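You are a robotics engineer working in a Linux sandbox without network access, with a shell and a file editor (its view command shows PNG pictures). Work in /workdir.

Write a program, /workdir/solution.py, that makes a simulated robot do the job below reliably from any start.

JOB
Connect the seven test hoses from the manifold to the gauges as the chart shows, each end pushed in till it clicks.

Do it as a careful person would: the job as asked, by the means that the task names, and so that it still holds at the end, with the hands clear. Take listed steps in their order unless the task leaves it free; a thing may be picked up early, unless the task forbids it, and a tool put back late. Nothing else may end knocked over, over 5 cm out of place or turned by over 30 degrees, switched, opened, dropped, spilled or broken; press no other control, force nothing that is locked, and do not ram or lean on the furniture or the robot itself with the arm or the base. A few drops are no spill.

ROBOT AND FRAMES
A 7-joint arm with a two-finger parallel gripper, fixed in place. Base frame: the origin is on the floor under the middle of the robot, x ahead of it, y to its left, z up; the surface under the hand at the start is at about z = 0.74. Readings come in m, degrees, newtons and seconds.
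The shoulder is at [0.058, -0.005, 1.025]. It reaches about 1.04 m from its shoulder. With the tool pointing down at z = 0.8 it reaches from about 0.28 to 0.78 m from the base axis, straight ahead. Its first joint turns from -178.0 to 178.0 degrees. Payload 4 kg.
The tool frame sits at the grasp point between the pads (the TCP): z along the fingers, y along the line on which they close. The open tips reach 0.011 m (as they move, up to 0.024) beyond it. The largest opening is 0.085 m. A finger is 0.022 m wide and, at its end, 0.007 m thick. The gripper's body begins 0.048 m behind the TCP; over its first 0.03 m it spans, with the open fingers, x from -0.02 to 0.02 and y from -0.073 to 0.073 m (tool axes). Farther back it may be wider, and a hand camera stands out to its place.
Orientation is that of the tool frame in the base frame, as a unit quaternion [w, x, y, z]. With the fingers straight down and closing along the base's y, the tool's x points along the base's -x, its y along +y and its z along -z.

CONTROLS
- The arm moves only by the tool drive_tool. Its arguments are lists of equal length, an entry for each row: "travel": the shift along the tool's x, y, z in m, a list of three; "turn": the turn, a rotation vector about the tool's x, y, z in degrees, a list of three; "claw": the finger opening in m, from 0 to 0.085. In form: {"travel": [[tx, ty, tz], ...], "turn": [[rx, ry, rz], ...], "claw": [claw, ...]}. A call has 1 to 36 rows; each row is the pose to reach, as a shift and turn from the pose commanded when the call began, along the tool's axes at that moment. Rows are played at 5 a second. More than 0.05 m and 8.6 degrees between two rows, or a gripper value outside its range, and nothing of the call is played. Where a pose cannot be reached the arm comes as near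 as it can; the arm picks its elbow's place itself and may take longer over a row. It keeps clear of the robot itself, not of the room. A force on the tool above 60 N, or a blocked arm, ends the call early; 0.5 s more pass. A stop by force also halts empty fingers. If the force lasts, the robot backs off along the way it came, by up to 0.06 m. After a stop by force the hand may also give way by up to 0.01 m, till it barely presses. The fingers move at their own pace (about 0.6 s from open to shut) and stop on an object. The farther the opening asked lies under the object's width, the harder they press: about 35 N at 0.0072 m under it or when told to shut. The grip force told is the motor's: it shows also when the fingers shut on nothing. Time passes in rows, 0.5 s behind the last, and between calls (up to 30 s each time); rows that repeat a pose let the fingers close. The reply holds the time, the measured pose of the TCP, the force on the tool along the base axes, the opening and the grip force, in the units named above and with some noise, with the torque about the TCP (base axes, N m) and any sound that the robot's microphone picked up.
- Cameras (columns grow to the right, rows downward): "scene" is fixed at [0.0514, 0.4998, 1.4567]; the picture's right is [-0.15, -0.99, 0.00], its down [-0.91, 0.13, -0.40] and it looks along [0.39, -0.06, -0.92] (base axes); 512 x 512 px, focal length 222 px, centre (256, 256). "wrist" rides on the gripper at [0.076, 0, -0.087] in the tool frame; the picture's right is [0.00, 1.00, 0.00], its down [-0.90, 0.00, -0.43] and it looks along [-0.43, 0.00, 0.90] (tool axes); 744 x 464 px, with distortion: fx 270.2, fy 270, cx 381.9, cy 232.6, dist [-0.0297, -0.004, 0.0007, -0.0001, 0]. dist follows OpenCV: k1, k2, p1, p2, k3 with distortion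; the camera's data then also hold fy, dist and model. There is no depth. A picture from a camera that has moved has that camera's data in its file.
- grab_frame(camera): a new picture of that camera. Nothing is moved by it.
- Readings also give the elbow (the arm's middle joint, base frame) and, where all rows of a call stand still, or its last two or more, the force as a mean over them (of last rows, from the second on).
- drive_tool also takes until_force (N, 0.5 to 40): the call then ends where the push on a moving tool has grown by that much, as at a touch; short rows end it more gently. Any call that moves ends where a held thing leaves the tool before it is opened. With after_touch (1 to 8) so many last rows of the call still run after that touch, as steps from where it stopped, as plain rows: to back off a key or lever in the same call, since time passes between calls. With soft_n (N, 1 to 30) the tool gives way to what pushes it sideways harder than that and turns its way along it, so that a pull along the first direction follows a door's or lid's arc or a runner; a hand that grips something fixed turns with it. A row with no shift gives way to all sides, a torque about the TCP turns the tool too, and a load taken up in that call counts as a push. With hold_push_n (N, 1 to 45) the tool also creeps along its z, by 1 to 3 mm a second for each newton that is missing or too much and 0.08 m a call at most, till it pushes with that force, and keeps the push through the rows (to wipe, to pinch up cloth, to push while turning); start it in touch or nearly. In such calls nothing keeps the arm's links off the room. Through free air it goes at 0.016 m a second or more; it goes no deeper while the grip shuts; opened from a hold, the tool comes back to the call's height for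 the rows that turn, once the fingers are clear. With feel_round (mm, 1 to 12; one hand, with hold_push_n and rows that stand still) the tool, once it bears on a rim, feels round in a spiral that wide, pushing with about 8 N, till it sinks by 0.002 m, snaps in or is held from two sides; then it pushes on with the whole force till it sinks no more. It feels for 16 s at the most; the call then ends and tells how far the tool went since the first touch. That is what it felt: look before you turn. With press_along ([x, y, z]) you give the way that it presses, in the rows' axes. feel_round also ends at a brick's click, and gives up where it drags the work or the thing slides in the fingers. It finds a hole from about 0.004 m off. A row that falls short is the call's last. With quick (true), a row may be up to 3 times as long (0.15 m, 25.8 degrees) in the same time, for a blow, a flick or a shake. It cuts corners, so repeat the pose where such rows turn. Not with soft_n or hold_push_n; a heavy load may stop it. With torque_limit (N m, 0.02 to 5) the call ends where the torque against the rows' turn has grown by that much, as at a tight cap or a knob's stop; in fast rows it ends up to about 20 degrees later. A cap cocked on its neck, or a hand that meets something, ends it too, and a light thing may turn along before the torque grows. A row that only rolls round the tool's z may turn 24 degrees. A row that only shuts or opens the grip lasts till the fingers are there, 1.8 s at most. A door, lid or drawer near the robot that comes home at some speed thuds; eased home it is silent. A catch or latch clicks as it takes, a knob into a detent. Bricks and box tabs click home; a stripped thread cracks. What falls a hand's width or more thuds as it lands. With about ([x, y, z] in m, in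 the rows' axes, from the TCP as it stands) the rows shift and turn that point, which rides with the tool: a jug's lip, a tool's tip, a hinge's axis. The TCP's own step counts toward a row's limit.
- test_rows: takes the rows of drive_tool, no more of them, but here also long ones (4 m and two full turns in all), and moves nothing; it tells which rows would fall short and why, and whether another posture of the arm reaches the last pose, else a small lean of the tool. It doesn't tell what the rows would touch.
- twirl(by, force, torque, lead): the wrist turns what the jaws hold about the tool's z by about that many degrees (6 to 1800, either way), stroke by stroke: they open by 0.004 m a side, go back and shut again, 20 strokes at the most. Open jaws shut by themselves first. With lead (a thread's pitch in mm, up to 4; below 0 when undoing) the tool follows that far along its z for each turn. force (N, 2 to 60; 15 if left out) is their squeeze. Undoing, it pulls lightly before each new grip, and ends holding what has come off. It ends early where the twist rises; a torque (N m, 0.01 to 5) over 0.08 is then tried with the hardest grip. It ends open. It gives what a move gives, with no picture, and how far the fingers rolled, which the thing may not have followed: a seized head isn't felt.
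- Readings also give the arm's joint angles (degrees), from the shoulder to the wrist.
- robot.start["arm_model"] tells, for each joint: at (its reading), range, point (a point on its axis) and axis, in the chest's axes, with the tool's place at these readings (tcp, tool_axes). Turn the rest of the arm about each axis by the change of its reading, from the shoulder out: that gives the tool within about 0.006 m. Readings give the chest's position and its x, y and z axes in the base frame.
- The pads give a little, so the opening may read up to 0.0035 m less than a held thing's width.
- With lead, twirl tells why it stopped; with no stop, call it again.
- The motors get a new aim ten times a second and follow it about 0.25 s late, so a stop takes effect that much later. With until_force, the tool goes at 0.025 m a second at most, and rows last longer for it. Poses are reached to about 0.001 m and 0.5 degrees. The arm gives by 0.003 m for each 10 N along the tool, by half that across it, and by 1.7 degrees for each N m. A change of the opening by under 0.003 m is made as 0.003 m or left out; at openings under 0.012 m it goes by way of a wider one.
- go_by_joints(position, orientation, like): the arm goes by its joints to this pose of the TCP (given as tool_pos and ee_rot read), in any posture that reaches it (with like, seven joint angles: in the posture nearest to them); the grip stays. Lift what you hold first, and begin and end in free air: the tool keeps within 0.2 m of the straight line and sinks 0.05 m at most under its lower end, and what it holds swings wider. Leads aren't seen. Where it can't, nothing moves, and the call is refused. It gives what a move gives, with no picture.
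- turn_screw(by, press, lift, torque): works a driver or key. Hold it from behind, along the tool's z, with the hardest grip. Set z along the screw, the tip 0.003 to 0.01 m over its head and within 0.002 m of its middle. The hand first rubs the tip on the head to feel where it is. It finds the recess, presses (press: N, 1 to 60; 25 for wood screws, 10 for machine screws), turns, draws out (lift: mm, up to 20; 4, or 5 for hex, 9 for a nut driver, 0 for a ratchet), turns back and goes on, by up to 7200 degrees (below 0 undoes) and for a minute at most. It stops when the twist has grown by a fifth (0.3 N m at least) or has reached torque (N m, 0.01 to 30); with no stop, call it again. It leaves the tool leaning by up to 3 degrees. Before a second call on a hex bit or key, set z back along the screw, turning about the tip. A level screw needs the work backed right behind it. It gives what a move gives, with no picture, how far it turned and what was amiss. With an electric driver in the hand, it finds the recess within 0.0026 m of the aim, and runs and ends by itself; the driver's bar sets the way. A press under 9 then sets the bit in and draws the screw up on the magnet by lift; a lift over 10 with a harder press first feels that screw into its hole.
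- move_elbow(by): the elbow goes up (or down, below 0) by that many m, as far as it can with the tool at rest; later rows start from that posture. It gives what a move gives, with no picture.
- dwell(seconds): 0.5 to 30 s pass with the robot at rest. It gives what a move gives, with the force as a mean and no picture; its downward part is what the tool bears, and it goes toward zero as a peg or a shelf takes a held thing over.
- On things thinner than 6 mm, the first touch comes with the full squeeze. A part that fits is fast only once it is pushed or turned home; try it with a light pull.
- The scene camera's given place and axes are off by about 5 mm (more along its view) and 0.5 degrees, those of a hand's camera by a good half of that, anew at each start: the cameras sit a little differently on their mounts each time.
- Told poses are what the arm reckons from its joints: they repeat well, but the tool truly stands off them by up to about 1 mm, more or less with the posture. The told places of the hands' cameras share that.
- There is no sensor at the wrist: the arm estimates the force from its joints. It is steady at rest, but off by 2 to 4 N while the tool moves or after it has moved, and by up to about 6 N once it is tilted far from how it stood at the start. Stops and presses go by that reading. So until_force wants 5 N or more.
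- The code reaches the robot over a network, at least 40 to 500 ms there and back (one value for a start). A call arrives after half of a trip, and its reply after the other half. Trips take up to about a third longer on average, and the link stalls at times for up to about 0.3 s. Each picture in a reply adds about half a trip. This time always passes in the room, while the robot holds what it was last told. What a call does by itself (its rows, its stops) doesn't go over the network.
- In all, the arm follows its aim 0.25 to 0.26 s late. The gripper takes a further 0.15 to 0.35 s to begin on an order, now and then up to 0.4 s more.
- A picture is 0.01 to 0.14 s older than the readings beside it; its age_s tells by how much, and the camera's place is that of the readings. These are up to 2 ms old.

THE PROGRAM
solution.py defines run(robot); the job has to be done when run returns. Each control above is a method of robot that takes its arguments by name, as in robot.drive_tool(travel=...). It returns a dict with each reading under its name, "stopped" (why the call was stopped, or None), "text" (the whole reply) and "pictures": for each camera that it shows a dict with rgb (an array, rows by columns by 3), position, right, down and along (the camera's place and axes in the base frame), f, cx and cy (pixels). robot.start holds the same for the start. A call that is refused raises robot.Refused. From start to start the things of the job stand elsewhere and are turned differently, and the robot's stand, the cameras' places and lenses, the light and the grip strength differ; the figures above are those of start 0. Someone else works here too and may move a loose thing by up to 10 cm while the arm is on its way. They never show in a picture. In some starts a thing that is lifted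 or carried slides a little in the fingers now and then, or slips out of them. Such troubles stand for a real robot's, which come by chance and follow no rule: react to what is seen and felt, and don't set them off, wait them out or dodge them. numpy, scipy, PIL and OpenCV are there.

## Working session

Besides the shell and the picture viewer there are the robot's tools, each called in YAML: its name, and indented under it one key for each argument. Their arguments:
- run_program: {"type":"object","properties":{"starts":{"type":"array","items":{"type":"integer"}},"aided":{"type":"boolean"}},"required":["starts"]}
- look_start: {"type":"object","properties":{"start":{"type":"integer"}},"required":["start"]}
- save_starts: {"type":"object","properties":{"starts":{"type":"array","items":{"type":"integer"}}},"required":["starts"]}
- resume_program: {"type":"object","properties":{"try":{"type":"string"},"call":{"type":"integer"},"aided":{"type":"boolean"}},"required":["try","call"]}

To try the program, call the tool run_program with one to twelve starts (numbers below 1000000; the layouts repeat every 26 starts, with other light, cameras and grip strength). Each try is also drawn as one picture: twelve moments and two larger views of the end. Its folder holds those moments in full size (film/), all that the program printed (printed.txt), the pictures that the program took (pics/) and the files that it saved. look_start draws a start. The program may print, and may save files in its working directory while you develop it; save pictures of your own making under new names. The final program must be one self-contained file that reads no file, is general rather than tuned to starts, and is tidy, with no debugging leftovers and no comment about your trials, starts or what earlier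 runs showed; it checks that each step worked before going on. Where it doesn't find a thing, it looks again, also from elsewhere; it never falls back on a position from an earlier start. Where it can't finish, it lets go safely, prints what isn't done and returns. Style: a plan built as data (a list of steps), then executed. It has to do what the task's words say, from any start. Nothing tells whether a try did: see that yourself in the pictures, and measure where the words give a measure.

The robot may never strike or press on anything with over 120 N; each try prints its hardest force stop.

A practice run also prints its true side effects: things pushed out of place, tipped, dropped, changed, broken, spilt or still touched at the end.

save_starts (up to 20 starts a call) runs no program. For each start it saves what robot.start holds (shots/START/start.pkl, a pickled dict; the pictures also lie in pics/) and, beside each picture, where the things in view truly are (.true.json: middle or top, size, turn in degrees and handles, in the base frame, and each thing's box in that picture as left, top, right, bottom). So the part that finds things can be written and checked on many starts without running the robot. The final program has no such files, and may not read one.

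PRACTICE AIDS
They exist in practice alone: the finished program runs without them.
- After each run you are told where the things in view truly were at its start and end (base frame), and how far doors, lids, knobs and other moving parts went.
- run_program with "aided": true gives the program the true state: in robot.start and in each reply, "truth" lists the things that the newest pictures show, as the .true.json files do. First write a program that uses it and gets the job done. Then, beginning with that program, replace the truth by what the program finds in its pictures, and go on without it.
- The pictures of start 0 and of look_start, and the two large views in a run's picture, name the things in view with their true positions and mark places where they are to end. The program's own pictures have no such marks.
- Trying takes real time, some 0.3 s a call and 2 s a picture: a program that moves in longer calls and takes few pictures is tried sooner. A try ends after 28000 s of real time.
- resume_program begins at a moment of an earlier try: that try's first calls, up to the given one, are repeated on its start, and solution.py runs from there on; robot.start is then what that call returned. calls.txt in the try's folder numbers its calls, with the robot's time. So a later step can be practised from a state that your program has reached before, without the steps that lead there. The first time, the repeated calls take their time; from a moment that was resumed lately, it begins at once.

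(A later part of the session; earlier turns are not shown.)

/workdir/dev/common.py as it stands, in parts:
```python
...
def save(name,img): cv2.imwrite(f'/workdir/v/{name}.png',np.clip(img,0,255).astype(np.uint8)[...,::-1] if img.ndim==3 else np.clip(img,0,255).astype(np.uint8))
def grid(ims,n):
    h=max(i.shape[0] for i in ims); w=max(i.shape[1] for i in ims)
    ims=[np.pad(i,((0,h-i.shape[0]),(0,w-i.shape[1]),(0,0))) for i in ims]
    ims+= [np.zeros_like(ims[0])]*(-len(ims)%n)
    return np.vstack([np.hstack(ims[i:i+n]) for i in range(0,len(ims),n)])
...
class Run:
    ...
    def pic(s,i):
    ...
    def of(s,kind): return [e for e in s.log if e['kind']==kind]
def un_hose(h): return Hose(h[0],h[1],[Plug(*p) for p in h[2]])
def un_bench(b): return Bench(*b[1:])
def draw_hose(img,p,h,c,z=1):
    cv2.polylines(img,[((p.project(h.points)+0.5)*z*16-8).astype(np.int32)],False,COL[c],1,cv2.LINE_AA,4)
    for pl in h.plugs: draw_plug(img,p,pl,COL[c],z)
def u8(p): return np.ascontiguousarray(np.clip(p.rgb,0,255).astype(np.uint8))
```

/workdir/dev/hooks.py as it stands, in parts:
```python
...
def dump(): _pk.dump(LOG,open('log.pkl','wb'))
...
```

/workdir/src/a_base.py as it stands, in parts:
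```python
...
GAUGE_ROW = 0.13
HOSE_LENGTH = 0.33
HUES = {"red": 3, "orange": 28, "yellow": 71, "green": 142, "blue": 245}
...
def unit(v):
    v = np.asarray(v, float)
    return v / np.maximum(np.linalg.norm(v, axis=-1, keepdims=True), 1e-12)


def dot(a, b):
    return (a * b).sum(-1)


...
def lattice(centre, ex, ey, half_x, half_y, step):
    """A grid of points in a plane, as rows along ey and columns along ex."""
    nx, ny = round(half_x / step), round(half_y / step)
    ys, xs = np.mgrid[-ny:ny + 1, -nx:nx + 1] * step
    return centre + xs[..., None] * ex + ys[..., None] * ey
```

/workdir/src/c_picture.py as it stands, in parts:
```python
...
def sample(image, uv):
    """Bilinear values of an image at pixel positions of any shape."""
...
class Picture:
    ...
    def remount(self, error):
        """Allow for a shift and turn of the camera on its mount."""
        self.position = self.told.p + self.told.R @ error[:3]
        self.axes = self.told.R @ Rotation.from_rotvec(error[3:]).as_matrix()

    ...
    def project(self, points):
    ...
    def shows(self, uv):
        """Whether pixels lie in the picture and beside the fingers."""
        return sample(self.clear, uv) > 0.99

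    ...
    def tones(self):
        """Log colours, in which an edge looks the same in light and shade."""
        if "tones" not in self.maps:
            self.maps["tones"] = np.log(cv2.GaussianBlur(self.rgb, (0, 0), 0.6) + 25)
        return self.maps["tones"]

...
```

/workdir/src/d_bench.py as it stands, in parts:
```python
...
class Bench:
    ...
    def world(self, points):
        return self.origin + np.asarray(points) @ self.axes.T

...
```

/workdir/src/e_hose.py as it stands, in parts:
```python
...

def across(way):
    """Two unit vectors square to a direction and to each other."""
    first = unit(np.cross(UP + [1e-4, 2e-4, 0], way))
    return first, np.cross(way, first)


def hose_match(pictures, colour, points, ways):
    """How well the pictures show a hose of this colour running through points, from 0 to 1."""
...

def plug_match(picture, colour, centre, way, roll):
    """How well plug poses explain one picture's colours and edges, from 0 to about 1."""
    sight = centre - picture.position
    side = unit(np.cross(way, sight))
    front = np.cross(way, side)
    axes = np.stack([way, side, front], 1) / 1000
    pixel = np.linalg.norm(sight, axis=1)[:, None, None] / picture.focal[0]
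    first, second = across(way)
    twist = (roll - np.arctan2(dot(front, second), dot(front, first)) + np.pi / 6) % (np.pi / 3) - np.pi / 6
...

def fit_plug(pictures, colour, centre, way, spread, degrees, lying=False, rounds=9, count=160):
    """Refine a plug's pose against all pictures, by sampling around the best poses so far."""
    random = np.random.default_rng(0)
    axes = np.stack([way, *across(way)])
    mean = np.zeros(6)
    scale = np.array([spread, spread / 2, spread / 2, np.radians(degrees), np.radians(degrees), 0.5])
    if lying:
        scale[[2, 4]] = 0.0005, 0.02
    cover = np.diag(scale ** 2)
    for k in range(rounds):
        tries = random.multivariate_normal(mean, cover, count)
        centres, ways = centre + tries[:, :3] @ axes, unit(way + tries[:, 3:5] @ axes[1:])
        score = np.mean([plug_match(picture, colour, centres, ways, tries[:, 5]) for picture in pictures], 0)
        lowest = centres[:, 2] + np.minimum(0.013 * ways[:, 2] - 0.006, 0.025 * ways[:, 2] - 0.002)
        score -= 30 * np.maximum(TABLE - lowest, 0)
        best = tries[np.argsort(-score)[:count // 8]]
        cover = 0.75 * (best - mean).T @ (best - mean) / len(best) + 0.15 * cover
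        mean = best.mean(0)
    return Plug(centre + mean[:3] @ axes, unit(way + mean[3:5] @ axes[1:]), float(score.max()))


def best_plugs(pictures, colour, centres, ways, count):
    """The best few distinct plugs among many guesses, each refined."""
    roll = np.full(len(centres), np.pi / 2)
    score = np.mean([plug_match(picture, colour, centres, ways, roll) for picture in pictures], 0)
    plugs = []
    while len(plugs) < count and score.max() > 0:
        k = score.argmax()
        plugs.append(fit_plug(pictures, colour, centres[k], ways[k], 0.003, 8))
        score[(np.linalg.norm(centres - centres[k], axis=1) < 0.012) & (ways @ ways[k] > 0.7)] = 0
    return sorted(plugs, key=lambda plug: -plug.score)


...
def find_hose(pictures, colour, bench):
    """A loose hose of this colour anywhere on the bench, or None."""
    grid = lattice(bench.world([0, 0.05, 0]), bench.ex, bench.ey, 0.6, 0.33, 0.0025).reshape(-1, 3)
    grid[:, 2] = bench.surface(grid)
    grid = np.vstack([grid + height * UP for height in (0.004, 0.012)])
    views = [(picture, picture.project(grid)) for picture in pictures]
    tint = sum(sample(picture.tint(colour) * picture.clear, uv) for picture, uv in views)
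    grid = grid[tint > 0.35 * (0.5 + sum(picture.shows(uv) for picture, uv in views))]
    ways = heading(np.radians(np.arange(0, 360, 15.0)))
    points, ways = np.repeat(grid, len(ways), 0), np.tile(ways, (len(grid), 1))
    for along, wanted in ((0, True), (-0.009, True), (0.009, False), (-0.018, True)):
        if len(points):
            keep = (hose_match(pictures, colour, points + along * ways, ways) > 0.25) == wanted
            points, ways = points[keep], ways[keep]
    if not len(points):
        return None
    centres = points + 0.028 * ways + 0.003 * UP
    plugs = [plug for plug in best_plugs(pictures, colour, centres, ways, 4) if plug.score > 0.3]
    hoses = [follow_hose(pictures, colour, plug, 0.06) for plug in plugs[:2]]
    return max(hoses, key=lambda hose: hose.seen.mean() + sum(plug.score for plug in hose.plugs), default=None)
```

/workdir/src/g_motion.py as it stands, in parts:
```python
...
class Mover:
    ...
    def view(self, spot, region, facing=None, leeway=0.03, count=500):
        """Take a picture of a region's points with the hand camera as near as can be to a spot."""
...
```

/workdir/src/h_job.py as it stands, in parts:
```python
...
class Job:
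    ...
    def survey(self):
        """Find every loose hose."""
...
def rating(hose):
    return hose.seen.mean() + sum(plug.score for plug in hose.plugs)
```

run_program:
  starts: [0,6,12,17,18,20,23,25]

```text
start 0: the program ran to its end; ended at 80 s after 34 calls; force stops 0; side effects: none; picture: runs/016_start0/film.png
truly, at the start (base frame, m): red test hose middle [0.469, 0.242, 0.743]; red hose plug middle [0.378, 0.301, 0.747], turned 126.0 degrees; red hose plug middle [0.406, 0.33, 0.747], turned 141.0 degrees; blue test hose middle [0.013, 0.634, 0.743]; blue hose plug middle [0.079, 0.549, 0.747], turned 139.0 degrees; blue hose plug middle [0.106, 0.58, 0.747], turned 147.0 degrees; yellow test hose middle [0.691, 0.388, 0.743]; yellow hose plug middle [0.593, 0.433, 0.747], turned 148.0 degrees; yellow hose plug middle [0.616, 0.466, 0.747], turned 145.0 degrees; green test hose middle [0.14, 0.784, 0.744]; green hose plug middle [0.229, 0.724, 0.748], turned -22.0 degrees; green hose plug middle [0.248, 0.761, 0.747], turned 175.0 degrees; white test hose middle [0.533, 0.184, 0.745]; white hose plug middle [0.432, 0.217, 0.747], turned 90.0 degrees; white hose plug middle [0.448, 0.25, 0.748], turned -27.0 degrees; orange test hose middle [0.155, 0.73, 0.745]
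truly, at the end (base frame, m): red test hose middle [0.469, 0.242, 0.743]; red hose plug middle [0.378, 0.301, 0.747], turned 126.0 degrees; red hose plug middle [0.406, 0.33, 0.747], turned 141.0 degrees; blue test hose middle [0.013, 0.634, 0.743]; blue hose plug middle [0.079, 0.549, 0.747], turned 139.0 degrees; blue hose plug middle [0.106, 0.58, 0.747], turned 147.0 degrees; yellow test hose middle [0.691, 0.388, 0.743]; yellow hose plug middle [0.593, 0.433, 0.747], turned 148.0 degrees; yellow hose plug middle [0.616, 0.466, 0.747], turned 145.0 degrees; green test hose middle [0.14, 0.784, 0.744]; green hose plug middle [0.229, 0.724, 0.748], turned -22.0 degrees; green hose plug middle [0.248, 0.761, 0.747], turned 175.0 degrees; white test hose middle [0.533, 0.184, 0.745]; white hose plug middle [0.432, 0.217, 0.747], turned 90.0 degrees; white hose plug middle [0.448, 0.25, 0.748], turned -27.0 degrees; orange test hose middle [0.155, 0.73, 0.745]

start 6: the program ran to its end; ended at 74 s after 34 calls; force stops 0; side effects: none; picture: runs/016_start6/film.png
truly, at the start (base frame, m): red test hose middle [0.516, 0.271, 0.743]; red hose plug middle [0.411, 0.284, 0.747], turned 171.0 degrees; red hose plug middle [0.442, 0.309, 0.747], turned 86.0 degrees; blue test hose middle [0.131, 0.633, 0.743]; blue hose plug middle [0.195, 0.546, 0.747], turned 137.0 degrees; blue hose plug middle [0.222, 0.576, 0.747], turned 145.0 degrees; yellow test hose middle [0.752, 0.375, 0.743]; yellow hose plug middle [0.655, 0.423, 0.747], turned 147.0 degrees; yellow hose plug middle [0.679, 0.455, 0.747], turned 143.0 degrees; green test hose middle [0.215, 0.808, 0.745]; green hose plug middle [0.3, 0.743, 0.747], turned 94.0 degrees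; green hose plug middle [0.319, 0.779, 0.747], turned 93.0 degrees; white test hose middle [0.63, 0.174, 0.743]; white hose plug middle [0.531, 0.214, 0.747], turned 151.0 degrees; white hose plug middle [0.552, 0.248, 0.747], turned 135.0 degrees; orange test hose middle [0.192, 0.769, 0.745]
truly, at the end (base frame, m): red test hose middle [0.516, 0.271, 0.743]; red hose plug middle [0.411, 0.284, 0.747], turned 171.0 degrees; red hose plug middle [0.442, 0.309, 0.747], turned 86.0 degrees; blue test hose middle [0.131, 0.633, 0.743]; blue hose plug middle [0.195, 0.546, 0.747], turned 137.0 degrees; blue hose plug middle [0.222, 0.576, 0.747], turned 145.0 degrees; yellow test hose middle [0.752, 0.375, 0.743]; green test hose middle [0.215, 0.808, 0.745]; green hose plug middle [0.3, 0.743, 0.747], turned 94.0 degrees; white test hose middle [0.63, 0.174, 0.743]; white hose plug middle [0.531, 0.214, 0.747], turned 151.0 degrees; white hose plug middle [0.552, 0.248, 0.747], turned 135.0 degrees; orange test hose middle [0.192, 0.769, 0.745]; orange hose plug middle [0.213, 0.662, 0.747], turned 175.0 degrees; orange hose plug middle [0.245, 0.677, 0.747], turned -114.0 degrees; black test hose middle [0.646, 0.291, 0.743]

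start 12: the program ran to its end; ended at 78 s after 34 calls; force stops 0; side effects: none; picture: runs/016_start12/film.png
truly, at the start (base frame, m): red test hose middle [0.687, 0.182, 0.743]; red hose plug middle [0.604, 0.252, 0.747], turned 126.0 degrees; red hose plug middle [0.635, 0.277, 0.747], turned 120.0 degrees; blue test hose middle [0.331, 0.595, 0.743]; blue hose plug middle [0.415, 0.532, 0.747], turned 162.0 degrees; blue hose plug middle [0.429, 0.552, 0.747], turned 156.0 degrees; yellow test hose middle [0.687, 0.312, 0.749]; yellow hose plug middle [0.602, 0.382, 0.747], turned 78.0 degrees; green test hose middle [0.341, 0.737, 0.745]; green hose plug middle [0.399, 0.654, 0.748], turned -65.0 degrees; green hose plug middle [0.425, 0.671, 0.747], turned -13.0 degrees; white test hose middle [0.582, 0.092, 0.743]; white hose plug middle [0.511, 0.172, 0.747], turned 123.0 degrees; white hose plug middle [0.545, 0.193, 0.747], turned 116.0 degrees; orange test hose middle [0.237, 0.662, 0.744]; orange hose plug middle [0.318, 0.588, 0.748], turned -34.0 degrees
truly, at the end (base frame, m): red test hose middle [0.687, 0.182, 0.743]; red hose plug middle [0.604, 0.252, 0.747], turned 126.0 degrees; red hose plug middle [0.635, 0.277, 0.747], turned 120.0 degrees; blue test hose middle [0.331, 0.595, 0.743]; blue hose plug middle [0.415, 0.532, 0.747], turned 162.0 degrees; blue hose plug middle [0.429, 0.552, 0.747], turned 156.0 degrees; yellow test hose middle [0.687, 0.312, 0.749]; yellow hose plug middle [0.592, 0.344, 0.747], turned -146.0 degrees; yellow hose plug middle [0.602, 0.382, 0.747], turned 78.0 degrees; green test hose middle [0.341, 0.737, 0.745]; green hose plug middle [0.399, 0.654, 0.748], turned -65.0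 degrees; green hose plug middle [0.425, 0.671, 0.747], turned -13.0 degrees; white test hose middle [0.582, 0.092, 0.743]; white hose plug middle [0.511, 0.172, 0.747], turned 123.0 degrees; white hose plug middle [0.545, 0.193, 0.747], turned 116.0 degrees; orange test hose middle [0.237, 0.662, 0.744]

start 17: the program crashed; ended at 48 s after 22 calls; force stops 0; side effects: none; picture: runs/016_start17/film.png
truly, at the start (base frame, m): red test hose middle [0.023, -0.476, 0.743]; red hose plug middle [0.13, -0.49, 0.747], turned -45.0 degrees; red hose plug middle [0.118, -0.528, 0.747], turned -26.0 degrees; blue test hose middle [0.72, -0.476, 0.743]; blue hose plug middle [0.642, -0.401, 0.747], turned -33.0 degrees; blue hose plug middle [0.62, -0.435, 0.747], turned -25.0 degrees; yellow test hose middle [0.043, -0.671, 0.743]; yellow hose plug middle [0.15, -0.681, 0.748], turned -15.0 degrees; yellow hose plug middle [0.139, -0.719, 0.747], turned -15.0 degrees; green test hose middle [0.682, -0.711, 0.743]; green hose plug middle [0.576, -0.731, 0.747], turned 25.0 degrees; green hose plug middle [0.591, -0.768, 0.747], turned 20.0 degrees; white test hose middle [0.122, -0.453, 0.748]; white hose plug middle [0.221, -0.416, 0.747], turned -3.0 degrees; white hose plug middle [0.229, -0.455, 0.747], turned 11.0 degrees; orange test hose middle [0.605, -0.544, 0.743]
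truly, at the end (base frame, m): red test hose middle [0.023, -0.476, 0.743]; red hose plug middle [0.13, -0.49, 0.747], turned -45.0 degrees; red hose plug middle [0.118, -0.528, 0.747], turned -26.0 degrees; blue test hose middle [0.72, -0.476, 0.743]; blue hose plug middle [0.642, -0.401, 0.747], turned -33.0 degrees; blue hose plug middle [0.62, -0.435, 0.747], turned -25.0 degrees; yellow test hose middle [0.043, -0.671, 0.743]; yellow hose plug middle [0.15, -0.681, 0.748], turned -15.0 degrees; yellow hose plug middle [0.139, -0.719, 0.747], turned -15.0 degrees; green test hose middle [0.682, -0.711, 0.743]; green hose plug middle [0.576, -0.731, 0.747], turned 25.0 degrees; green hose plug middle [0.591, -0.768, 0.747], turned 20.0 degrees; white test hose middle [0.122, -0.453, 0.748]; white hose plug middle [0.221, -0.416, 0.747], turned -3.0 degrees; white hose plug middle [0.229, -0.455, 0.747], turned 11.0 degrees; orange test hose middle [0.605, -0.544, 0.743]
Traceback (most recent call last):
  File "solution.py", line 865, in run
    j.find_bench(); j.survey(); rec('survey',hoses=j.room.hoses,bench=j.bench)
                    ~~~~~~~~^^
  File "solution.py", line 806, in survey
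    pictures.append(self.mover.view(bench.world([side * x, y, 0.27]), strip.reshape(-1, 3), bench.ey))
                    ~~~~~~~~~~~~~~~^^^^^^^^^^^^^^^^^^^^^^^^^^^^^^^^^^^^^^^^^^^^^^^^^^^^^^^^^^^^^^^^^^
  File "solution.py", line 743, in view
    raise Setback("no view of a place could be reached")
<run_path>.Setback: no view of a place could be reached

start 18: the program ran to its end; ended at 83 s after 34 calls; force stops 0; side effects: none; picture: runs/016_start18/film.png
truly, at the start (base frame, m): red test hose middle [0.689, 0.128, 0.745]; red hose plug middle [0.597, 0.184, 0.747], turned -150.0 degrees; red hose plug middle [0.62, 0.212, 0.747], turned -154.0 degrees; blue test hose middle [0.152, 0.566, 0.743]; blue hose plug middle [0.187, 0.465, 0.747], turned 120.0 degrees; blue hose plug middle [0.222, 0.485, 0.747], turned 128.0 degrees; yellow test hose middle [0.751, 0.258, 0.743]; yellow hose plug middle [0.677, 0.337, 0.747], turned 124.0 degrees; yellow hose plug middle [0.711, 0.358, 0.747], turned 124.0 degrees; green test hose middle [0.232, 0.752, 0.743]; green hose plug middle [0.27, 0.651, 0.747], turned 93.0 degrees; green hose plug middle [0.304, 0.671, 0.747], turned 120.0 degrees; white test hose middle [0.551, 0.063, 0.743]; white hose plug middle [0.483, 0.147, 0.747], turned 123.0 degrees; white hose plug middle [0.518, 0.166, 0.747], turned 115.0 degrees; orange test hose middle [0.258, 0.618, 0.743]
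truly, at the end (base frame, m): red test hose middle [0.689, 0.128, 0.745]; red hose plug middle [0.597, 0.184, 0.747], turned -150.0 degrees; red hose plug middle [0.62, 0.212, 0.747], turned -154.0 degrees; blue test hose middle [0.152, 0.566, 0.743]; blue hose plug middle [0.187, 0.465, 0.747], turned 120.0 degrees; blue hose plug middle [0.222, 0.485, 0.747], turned 128.0 degrees; yellow test hose middle [0.751, 0.258, 0.743]; green hose plug middle [0.27, 0.651, 0.747], turned 93.0 degrees; green hose plug middle [0.304, 0.671, 0.747], turned 120.0 degrees; white test hose middle [0.551, 0.063, 0.743]; white hose plug middle [0.483, 0.147, 0.747], turned 123.0 degrees; white hose plug middle [0.518, 0.166, 0.747], turned 115.0 degrees; orange test hose middle [0.258, 0.618, 0.743]; orange hose plug middle [0.35, 0.569, 0.747], turned 155.0 degrees; orange hose plug middle [0.368, 0.605, 0.747], turned 169.0 degrees; black test hose middle [0.724, 0.134, 0.745]

start 20: the program ran to its end; ended at 76 s after 34 calls; force stops 0; side effects: none; picture: runs/016_start20/film.png
truly, at the start (base frame, m): red test hose middle [0.407, -0.342, 0.743]; red hose plug middle [0.399, -0.234, 0.747], turned 80.0 degrees; red hose plug middle [0.438, -0.238, 0.747], turned 74.0 degrees; blue test hose middle [0.352, 0.201, 0.743]; blue hose plug middle [0.333, 0.095, 0.747], turned 90.0 degrees; blue hose plug middle [0.373, 0.095, 0.747], turned 98.0 degrees; yellow test hose middle [0.581, -0.379, 0.743]; yellow hose plug middle [0.584, -0.271, 0.747], turned 81.0 degrees; yellow hose plug middle [0.623, -0.28, 0.747], turned 78.0 degrees; green test hose middle [0.61, 0.299, 0.743]; green hose plug middle [0.545, 0.213, 0.747], turned 67.0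 degrees; green hose plug middle [0.581, 0.195, 0.747], turned 62.0 degrees; white test hose middle [0.268, -0.284, 0.743]; white hose plug middle [0.299, -0.182, 0.747], turned 62.0 degrees; white hose plug middle [0.335, -0.2, 0.747], turned 27.0 degrees; orange test hose middle [0.492, 0.293, 0.743]
truly, at the end (base frame, m): red test hose middle [0.407, -0.342, 0.743]; red hose plug middle [0.399, -0.234, 0.747], turned 80.0 degrees; red hose plug middle [0.438, -0.238, 0.747], turned 74.0 degrees; blue test hose middle [0.352, 0.201, 0.743]; blue hose plug middle [0.333, 0.095, 0.747], turned 90.0 degrees; blue hose plug middle [0.373, 0.095, 0.747], turned 98.0 degrees; yellow test hose middle [0.581, -0.379, 0.743]; yellow hose plug middle [0.584, -0.271, 0.747], turned 81.0 degrees; yellow hose plug middle [0.623, -0.28, 0.747], turned 78.0 degrees; green hose plug middle [0.545, 0.213, 0.747], turned 67.0 degrees; white test hose middle [0.268, -0.284, 0.743]; white hose plug middle [0.299, -0.182, 0.747], turned 62.0 degrees; white hose plug middle [0.335, -0.2, 0.747], turned 27.0 degrees; orange test hose middle [0.492, 0.293, 0.743]; orange hose plug middle [0.444, 0.196, 0.747], turned 77.0 degrees; orange hose plug middle [0.482, 0.185, 0.747], turned 77.0 degrees

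start 23: the program ran to its end; ended at 82 s after 34 calls; force stops 0; side effects: none; picture: runs/016_start23/film.png
truly, at the start (base frame, m): red test hose middle [0.547, 0.182, 0.743]; red hose plug middle [0.443, 0.216, 0.747], turned 148.0 degrees; red hose plug middle [0.465, 0.25, 0.747], turned 146.0 degrees; blue test hose middle [0.13, 0.571, 0.743]; blue hose plug middle [0.175, 0.473, 0.747], turned 126.0 degrees; blue hose plug middle [0.208, 0.497, 0.747], turned 157.0 degrees; yellow test hose middle [0.806, 0.276, 0.743]; yellow hose plug middle [0.706, 0.317, 0.747], turned 150.0 degrees; yellow hose plug middle [0.728, 0.35, 0.747], turned 147.0 degrees; green test hose middle [0.339, 0.708, 0.743]; green hose plug middle [0.356, 0.601, 0.747], turned 113.0 degrees; green hose plug middle [0.394, 0.615, 0.747], turned 109.0 degrees; white test hose middle [0.61, 0.021, 0.743]; white hose plug middle [0.543, 0.105, 0.747], turned 124.0 degrees; white hose plug middle [0.578, 0.124, 0.747], turned 103.0 degrees; orange test hose middle [0.22, 0.526, 0.752]
truly, at the end (base frame, m): red test hose middle [0.547, 0.182, 0.743]; red hose plug middle [0.443, 0.216, 0.747], turned 148.0 degrees; red hose plug middle [0.465, 0.25, 0.747], turned 146.0 degrees; blue test hose middle [0.13, 0.571, 0.743]; blue hose plug middle [0.175, 0.473, 0.747], turned 126.0 degrees; blue hose plug middle [0.208, 0.497, 0.747], turned 157.0 degrees; yellow test hose middle [0.806, 0.276, 0.743]; yellow hose plug middle [0.706, 0.317, 0.747], turned 150.0 degrees; yellow hose plug middle [0.728, 0.35, 0.747], turned 147.0 degrees; green test hose middle [0.339, 0.708, 0.743]; green hose plug middle [0.356, 0.601, 0.747], turned 113.0 degrees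; green hose plug middle [0.394, 0.615, 0.747], turned 109.0 degrees; white test hose middle [0.61, 0.021, 0.743]; white hose plug middle [0.543, 0.105, 0.747], turned 124.0 degrees; white hose plug middle [0.578, 0.124, 0.747], turned 103.0 degrees; orange test hose middle [0.22, 0.526, 0.752]

start 25: the program ran to its end; ended at 72 s after 34 calls; force stops 0; side effects: none; picture: runs/016_start25/film.png
truly, at the start (base frame, m): red test hose middle [0.4, -0.177, 0.743]; red hose plug middle [0.321, -0.101, 0.747], turned 121.0 degrees; red hose plug middle [0.355, -0.079, 0.747], turned 126.0 degrees; blue test hose middle [0.302, 0.424, 0.743]; blue hose plug middle [0.307, 0.316, 0.747], turned 104.0 degrees; blue hose plug middle [0.346, 0.326, 0.747], turned 112.0 degrees; yellow test hose middle [0.564, -0.203, 0.743]; yellow hose plug middle [0.646, -0.134, 0.747], turned 36.0 degrees; yellow hose plug middle [0.663, -0.161, 0.747], turned 16.0 degrees; green test hose middle [0.566, 0.405, 0.743]; green hose plug middle [0.552, 0.298, 0.747], turned 97.0 degrees; green hose plug middle [0.592, 0.301, 0.747], turned 92.0 degrees; white test hose middle [0.273, -0.31, 0.743]; white hose plug middle [0.288, -0.204, 0.747], turned 63.0 degrees; white hose plug middle [0.326, -0.217, 0.747], turned 59.0 degrees; orange test hose middle [0.471, 0.406, 0.743]
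truly, at the end (base frame, m): red test hose middle [0.4, -0.177, 0.743]; red hose plug middle [0.321, -0.101, 0.747], turned 121.0 degrees; red hose plug middle [0.355, -0.079, 0.747], turned 126.0 degrees; blue test hose middle [0.302, 0.424, 0.743]; blue hose plug middle [0.307, 0.316, 0.747], turned 104.0 degrees; blue hose plug middle [0.346, 0.326, 0.747], turned 112.0 degrees; yellow test hose middle [0.564, -0.203, 0.743]; yellow hose plug middle [0.646, -0.134, 0.747], turned 36.0 degrees; yellow hose plug middle [0.663, -0.161, 0.747], turned 16.0 degrees; green test hose middle [0.566, 0.405, 0.743]; white test hose middle [0.273, -0.31, 0.743]; white hose plug middle [0.288, -0.204, 0.747], turned 63.0 degrees; white hose plug middle [0.326, -0.217, 0.747], turned 59.0 degrees; orange test hose middle [0.471, 0.406, 0.743]; orange hose plug middle [0.438, 0.304, 0.747], turned 85.0 degrees; orange hose plug middle [0.477, 0.298, 0.747], turned 85.0 degrees
```

```bash
cd /workdir && python3 - <<'EOF'
p='/workdir/src/e_hose.py'
s=open(p).read()
i=s.index('def plug_match'); j=s.index('def fit_plug')
s=s[:i]+'''def plug_cues(picture, colour, centre, way, roll):
    """For plug poses, what one picture shows of their outline and colours, and how much of them is in view."""
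    sight = centre - picture.position
    side = unit(np.cross(way, sight))
    front = np.cross(way, side)
    axes = np.stack([way, side, front], 1) / 1000
    pixel = np.linalg.norm(sight, axis=1)[:, None, None] / picture.focal[0]
    first, second = across(way)
    twist = (roll - np.arctan2(dot(front, second), dot(front, first)) + np.pi / 6) % (np.pi / 3) - np.pi / 6
    twist = np.degrees(twist)[:, None]

    def surface(along, radius, angle):
        """Points on the plug: mm along it, mm from its axis, degrees from the side that faces the camera."""
        local = np.broadcast_arrays(along, radius * np.sin(np.radians(angle)), radius * np.cos(np.radians(angle)))
        return centre[:, None] + np.stack(local, -1) @ axes

    def contrast(one, other):
        uv = picture.project(np.stack([one, other]))
        one, other = sample(picture.tones(), uv)
        seen = picture.shows(uv).all(0)
        jump = np.linalg.norm(((one - other) * seen[..., None]).sum(1), axis=1) / np.maximum(seen.sum(1), 1)
        return np.where(seen.any(1), jump / (jump + 0.2), 0.4)

    def edge(points, normal):
        return contrast(points + pixel * normal[:, None], points - pixel * normal[:, None])

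    def sides(along, radius, angles=(-90, 90)):
        return np.mean([edge(surface(np.array(along), radius, angle), side) for angle in angles], 0)

    def tint(along, radius, angle):
        uv = picture.project(surface(np.array(along), np.array(radius), np.array(angle)))
        return np.where(picture.shows(uv), np.minimum(sample(picture.tint(colour), uv), 1), 0.4).mean(1)

    stub, hexagon = [-27.5, -30, -33], [-6, -1, 5, 10]
    cues = {
        "hex outline": sides(hexagon, 8.66, (twist - 90, twist + 90)),
        "hex ridges": sides(hexagon, 8.66, (twist - 30, twist + 30)),
        "hex end": edge(surface(13, 7.6, twist + [-60, -15, 0, 15, 60]), way),
        "hex blots": np.mean([contrast(surface(np.array([a]), 7.5, twist + angle), surface(np.array([a + 5]), 7.5, twist + angle))
                              for a in (-6, -1, 4) for angle in (-15, 15)], 0),
        "nose": sides([17, 20, 22], 3.75),
        "tip": edge(surface(np.array([24.7, 25, 24.7]), np.array([-1.5, 0, 1.5]), 90), way),
        "ferrule": sides([-23, -20, -17], 4.5),
        "hose edges": sides(stub, 2.5),
        "collar edge": edge(surface(-9, 7.5, np.array([-55, -28, 0, 28, 55])), way),
        "hose": tint(stub, 0, 0) - 0.8 * np.maximum(tint(stub, 6, -90), tint(stub, 6, 90)),
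        "collar": tint(-11, 7, [-30, 0, 30]),
        "collar ends": np.minimum(tint(-11, 7, [-50, -65]), tint(-11, 7, [50, 65])),
        "tinted ferrule": tint([-22.5, -22.5, -20, -20], 4.5, [-15, 15, -30, 30]),
        "tinted hex": tint([-6, -6, -6, 3], 7.5, [-40, 0, 40, 0]),
    }
    in_view = picture.shows(picture.project(surface(np.arange(-30, 30, 10), 0, 0))).mean(1)
    return cues, in_view ** 2 / np.maximum(pixel[:, 0, 0], 0.0007)


def plug_match(pictures, colour, centre, way, roll):
    """How well plug poses explain the pictures: about 0.7 for a plug, under 0.45 for anything else."""
    total, weight = 0.0, 100.0
    for picture in pictures:
        if picture.shows(picture.project(centre)).any():
            cues, worth = plug_cues(picture, colour, centre, way, roll)
            total = total + worth * sum(CUE_WEIGHTS[name] * value for name, value in cues.items())
            weight = weight + worth
    return total / weight + np.zeros(len(centre))


'''+s[j:]
s=s.replace('''score = np.mean([plug_match(picture, colour, centres, ways, tries[:, 5]) for picture in pictures], 0)''','''score = plug_match(pictures, colour, centres, ways, tries[:, 5])''')
s=s.replace('''score = np.mean([plug_match(picture, colour, centres, ways, roll) for picture in pictures], 0)''','''score = plug_match(pictures, colour, centres, ways, roll)''')
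s=s.replace('''def across(way):''','''CUE_WEIGHTS = {"hex outline": 0.2, "hex ridges": 0.1, "hex end": 0.1, "hex blots": -0.2, "nose": 0.1, "tip": 0.05,
               "ferrule": 0.1, "hose edges": 0.1, "collar edge": 0.05, "hose": 0.25, "collar": 0.1, "collar ends": 0.15,
               "tinted ferrule": -0.12, "tinted hex": -0.08}


def across(way):''')
s=s.replace('''    for along, wanted in ((0, True), (-0.009, True), (0.009, False), (-0.018, True)):
        if len(points):
            keep = (hose_match(pictures, colour, points + along * ways, ways) > 0.25) == wanted
            points, ways = points[keep], ways[keep]
''','''    for back in (0, 0.008, 0.016):
        if len(points):
            keep = hose_match(pictures, colour, points - back * ways, ways) > 0.25
            points, ways = points[keep], ways[keep]
''')
open(p,'w').write(s)
p='/workdir/src/a_base.py'
s=open(p).read()
s=s.replace("HOSE_LENGTH = 0.33","HOSE_LENGTH = 0.336")
open(p,'w').write(s)
EOF
cat > dev/t_survey.py <<'EOF'
exec(open('/workdir/dev/common.py').read())
import multiprocessing as mp
cv2.setNumThreads(1)
def one(n):
    R=Run(n); out={}; txt=n+': '
    for e in R.of('find_hose'):
        P,c,b=e['args']; P=[R.pic(i) for i in P]; b=un_bench(b)
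        t=time.process_time(); h=find_hose(P,c,b); t=time.process_time()-t
        out.setdefault(c,[]).append((plain(h),[p.index for p in P],t))
    for c,v in out.items():
        v.sort(key=lambda x:-(rating(un_hose(x[0])) if x[0] else 0))
        txt+='\n   %-6s '%c+' || '.join('%.1fs %.2f %s'%(t,h[1].mean(),' '.join('%.2f'%p[2] for p in h[2])) if h else 'none' for h,_,t in v)
    p=R.pic(list(R.meta)[1]); p.remount(R.meta[list(R.meta)[-1]]['mount']); im=u8(p)
    for c,v in out.items():
        if v[0][0]: draw_hose(im,p,un_hose(v[0][0]),c)
    return n,out,txt,im[:380]
def plain(h): return h and [h.points,h.seen,[tuple(p) for p in h.plugs]]
names=sys.argv[1:] or ['015_start2','015_start15']+[f'016_start{s}' for s in (0,6,12,18,20,23,25)]
with mp.Pool(2) as pool: res=pool.map(one,names)
for r in res: print(r[2])
pickle.dump({r[0]:r[1] for r in res},open('/workdir/v/survey.pkl','wb'))
save('m',grid([r[3] for r in res],2))
EOF
export OMP_NUM_THREADS=1 OPENBLAS_NUM_THREADS=1; time python3 dev/t_survey.py
```

```text
015_start2: 
   white  2.5s 0.80 0.67 0.66 || 1.7s 0.56 0.61 0.62
   black  1.6s 0.61 0.58 0.65 || 1.9s 0.56 0.61 0.61
   yellow 1.7s 0.82 0.87 0.87 || 0.9s 0.22 0.52
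   orange 2.1s 0.85 0.82 0.87 || 1.1s 0.15 0.43
   red    2.1s 0.87 0.77 0.81 || 1.4s 0.58 0.58 0.55
   green  1.7s 0.83 0.86 0.89 || none
   blue   2.5s 0.83 0.77 0.78 || 1.4s 0.35 0.59 0.30
015_start15: 
   white  2.2s 0.79 0.68 0.69 || 1.8s 0.40 0.57 0.43
   black  1.4s 0.49 0.67 0.44 || 1.3s 0.37 0.41 0.29
   yellow 1.3s 0.72 0.80 0.86 || none
   orange 2.1s 0.84 0.88 0.80 || 0.9s 0.20 0.51
   red    1.7s 0.80 0.83 0.85 || 1.1s 0.20 0.57
   green  1.8s 0.77 0.83 0.83 || none
   blue   2.3s 0.83 0.74 0.74 || 1.2s 0.26 0.64
016_start0: 
   white  2.3s 0.83 0.79 0.77 || 1.2s 0.38 0.59
   black  2.4s 0.80 0.70 0.78 || 1.8s 0.42 0.38 0.35
   yellow 1.3s 0.78 0.85 0.85 || 0.8s 0.11 0.45 0.34
   orange 1.7s 0.82 0.86 0.90 || none
   red    2.1s 0.83 0.86 0.89 || none
   green  1.7s 0.80 0.86 0.81 || none
   blue   2.0s 0.80 0.71 0.73 || 1.6s 0.22 0.57
016_start6: 
   white  2.3s 0.73 0.76 0.78 || 1.5s 0.30 0.60 0.18
   black  2.1s 0.74 0.68 0.74 || 2.1s 0.29 0.52 0.43
   yellow 1.6s 0.80 0.80 0.85 || none
   orange 2.1s 0.82 0.81 0.83 || none
   red    2.1s 0.86 0.84 0.81 || 1.8s 0.30 0.45 0.24
   green  2.1s 0.81 0.77 0.84 || none
   blue   2.3s 0.81 0.76 0.76 || 1.5s 0.39 0.51 0.22
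016_start12: 
   white  2.2s 0.78 0.72 0.69 || 1.8s 0.49 0.63 0.55
   black  1.9s 0.65 0.60 0.49 || 1.3s 0.13 0.53
   yellow 2.0s 0.82 0.89 0.83 || none
   orange 2.1s 0.85 0.82 0.86 || none
   red    2.0s 0.87 0.80 0.82 || none
   green  1.9s 0.77 0.90 0.90 || none
   blue   2.2s 0.80 0.89 0.86 || 1.2s 0.29 0.68
016_start18: 
   white  2.3s 0.80 0.74 0.72 || 1.7s 0.35 0.59 0.54
   black  1.5s 0.56 0.65 0.43 || 1.1s 0.15 0.52
   yellow 1.9s 0.82 0.94 0.86 || none
   orange 1.6s 0.85 0.89 0.84 || none
   red    2.2s 0.85 0.80 0.79 || none
   green  1.6s 0.84 0.85 0.79 || none
   blue   2.0s 0.85 0.78 0.73 || 1.1s 0.16 0.60
016_start20: 
   white  2.1s 0.82 0.70 0.69 || 1.3s 0.20 0.63
   black  2.0s 0.65 0.69 0.65 || 1.7s 0.23 0.40 0.27
   yellow 1.6s 0.80 0.85 0.87 || none
   orange 2.1s 0.85 0.81 0.82 || none
   red    2.2s 0.86 0.81 0.85 || none
   green  1.8s 0.79 0.80 0.85 || none
   blue   2.1s 0.85 0.79 0.84 || 1.2s 0.30 0.52
016_start23: 
   white  1.9s 0.77 0.73 0.73 || 1.6s 0.52 0.53 0.50
   black  1.8s 0.69 0.78 0.64 || 1.8s 0.22 0.50 0.45
   yellow 1.6s 0.78 0.83 0.82 || none
   orange 1.9s 0.74 0.81 0.44 || 1.2s 0.62 0.73 0.58
   red    2.0s 0.86 0.87 0.84 || 1.1s 0.23 0.68
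   green  1.6s 0.80 0.88 0.88 || none
   blue   2.1s 0.84 0.84 0.77 || 1.5s 0.33 0.53 0.25
016_start25: 
   white  2.1s 0.79 0.73 0.76 || 1.3s 0.45 0.56 0.43
   black  2.1s 0.74 0.63 0.74 || 1.2s 0.62 0.54 0.58
   yellow 1.3s 0.81 0.83 0.82 || 1.0s 0.41 0.53 0.24
   orange 1.9s 0.85 0.81 0.85 || none
   red    2.0s 0.82 0.82 0.85 || 1.3s 0.51 0.73 0.56
   green  1.6s 0.81 0.83 0.83 || none
   blue   2.0s 0.80 0.76 0.73 || 1.3s 0.39 0.59
real	1m40.234s
user	3m0.524s
sys	0m1.266s
```

View /workdir/v/m.png

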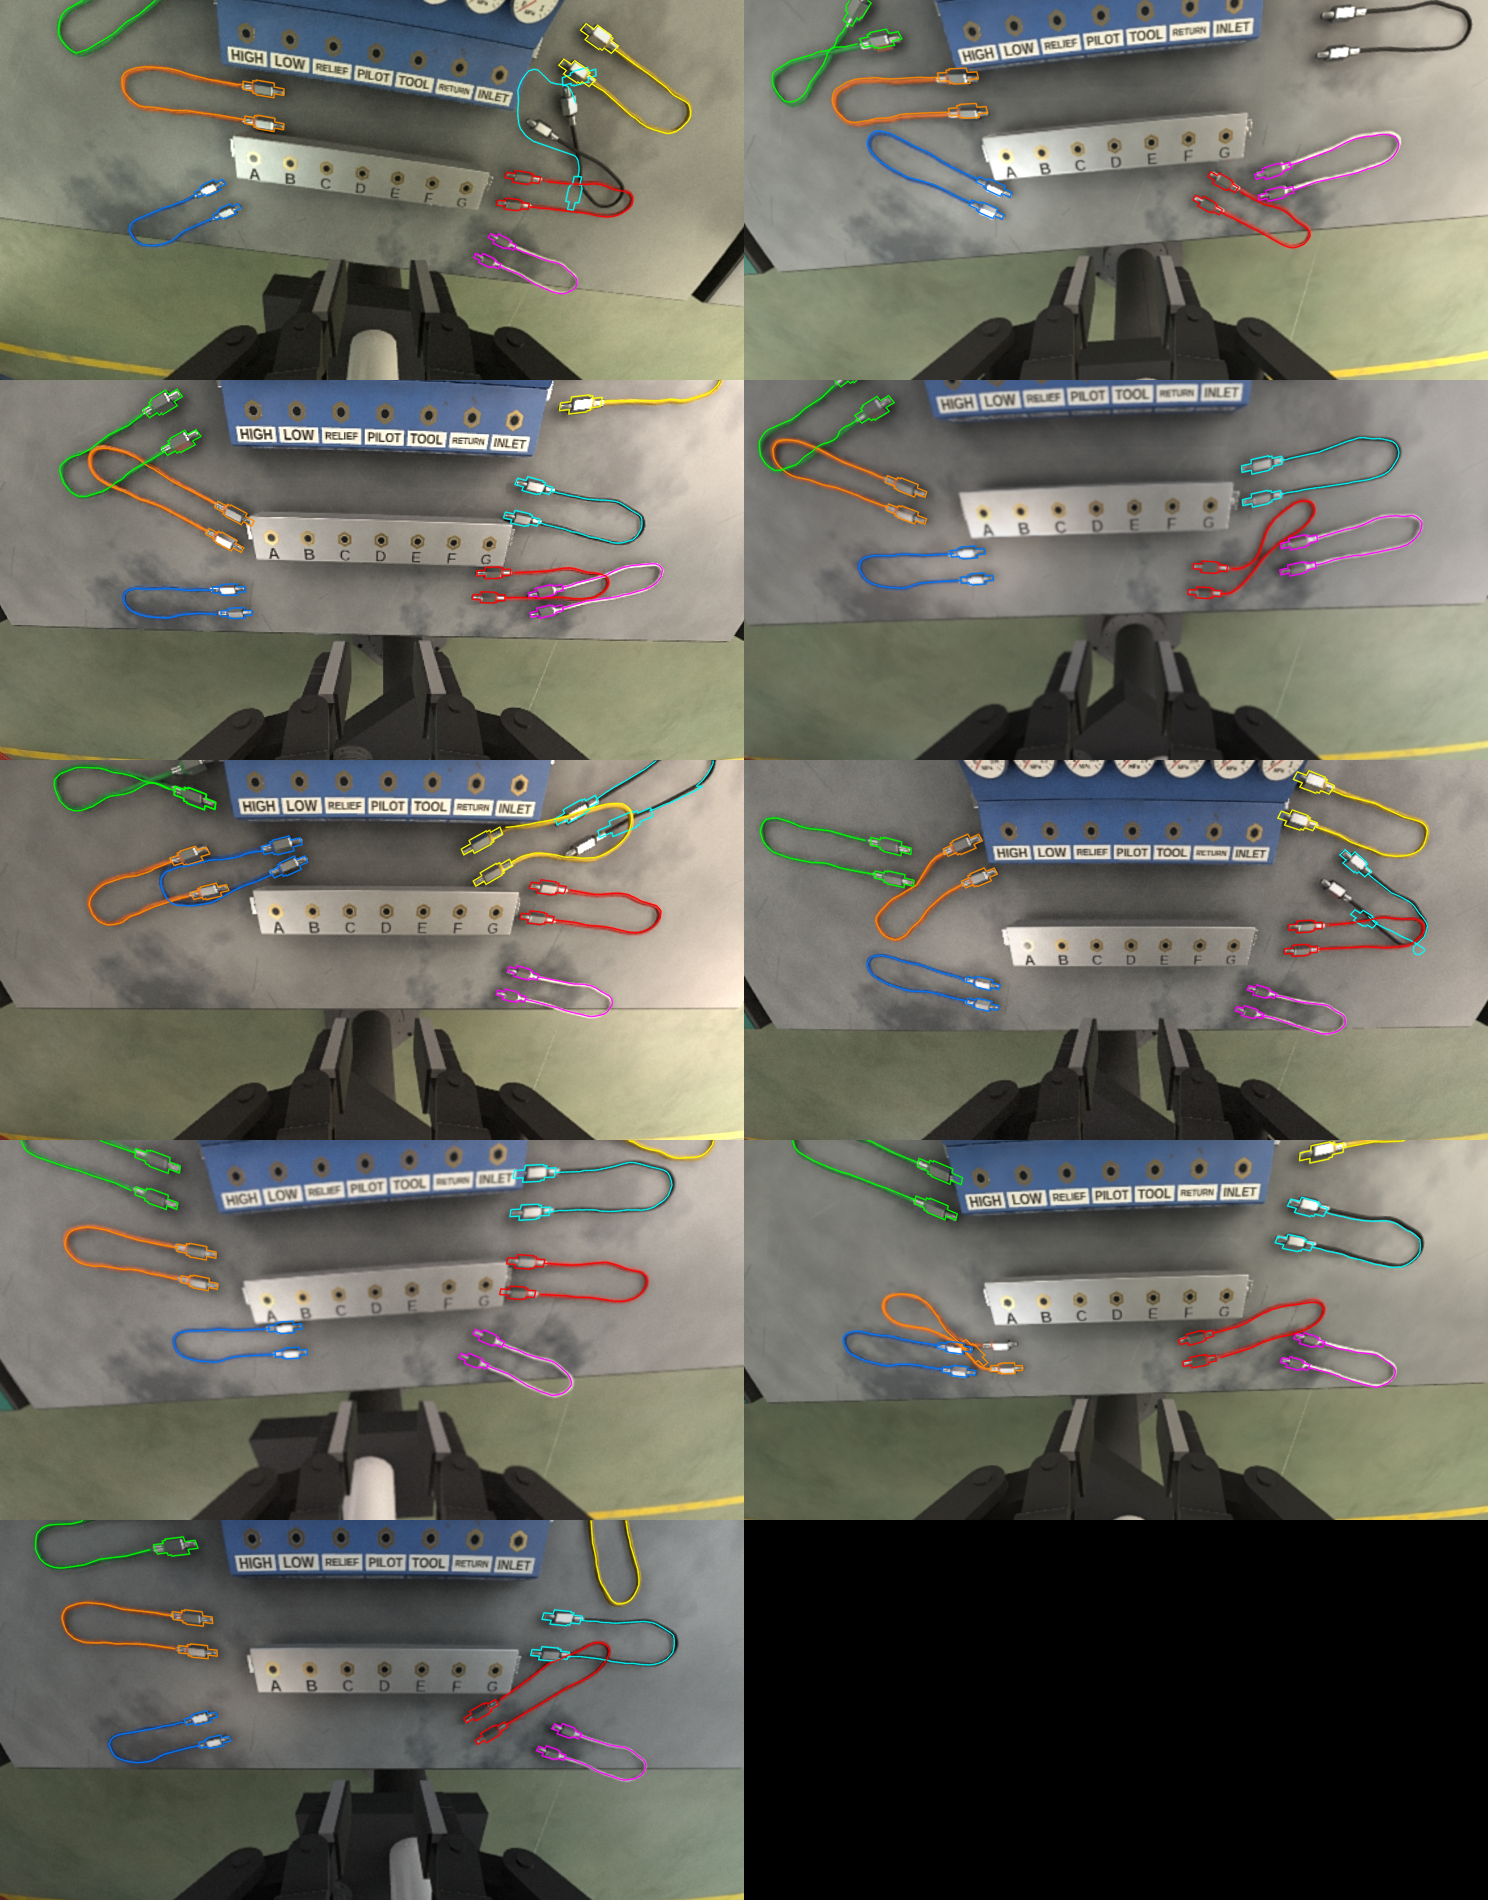

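```bash
cd /workdir && python3 - <<'EOF'
exec(open('/workdir/dev/common.py').read())
ims=[]
for n,cen in (('015_start2',(0.25,0.05)),('015_start15',(0.28,0.09)),('016_start18',(0.28,0.05))):
    R=Run(n); e=R.of('find_hose')[-1]; P,c,b=e['args']; b=un_bench(b)
    g=lattice(b.world([*cen,0.004]),b.ex,-b.ey,0.12,0.08,0.0008)
    for f in (lambda p:p.rgb*1.5,lambda p:np.repeat(p.tint('black')[...,None],3,2)*210):
        for i in P[:4]:
            p=R.pic(i); ims.append(sample(f(p)*(0.3+0.7*p.clear[...,None]),p.project(g)))
save('m',grid(ims,4))
EOF
```

```text
(no output)
```

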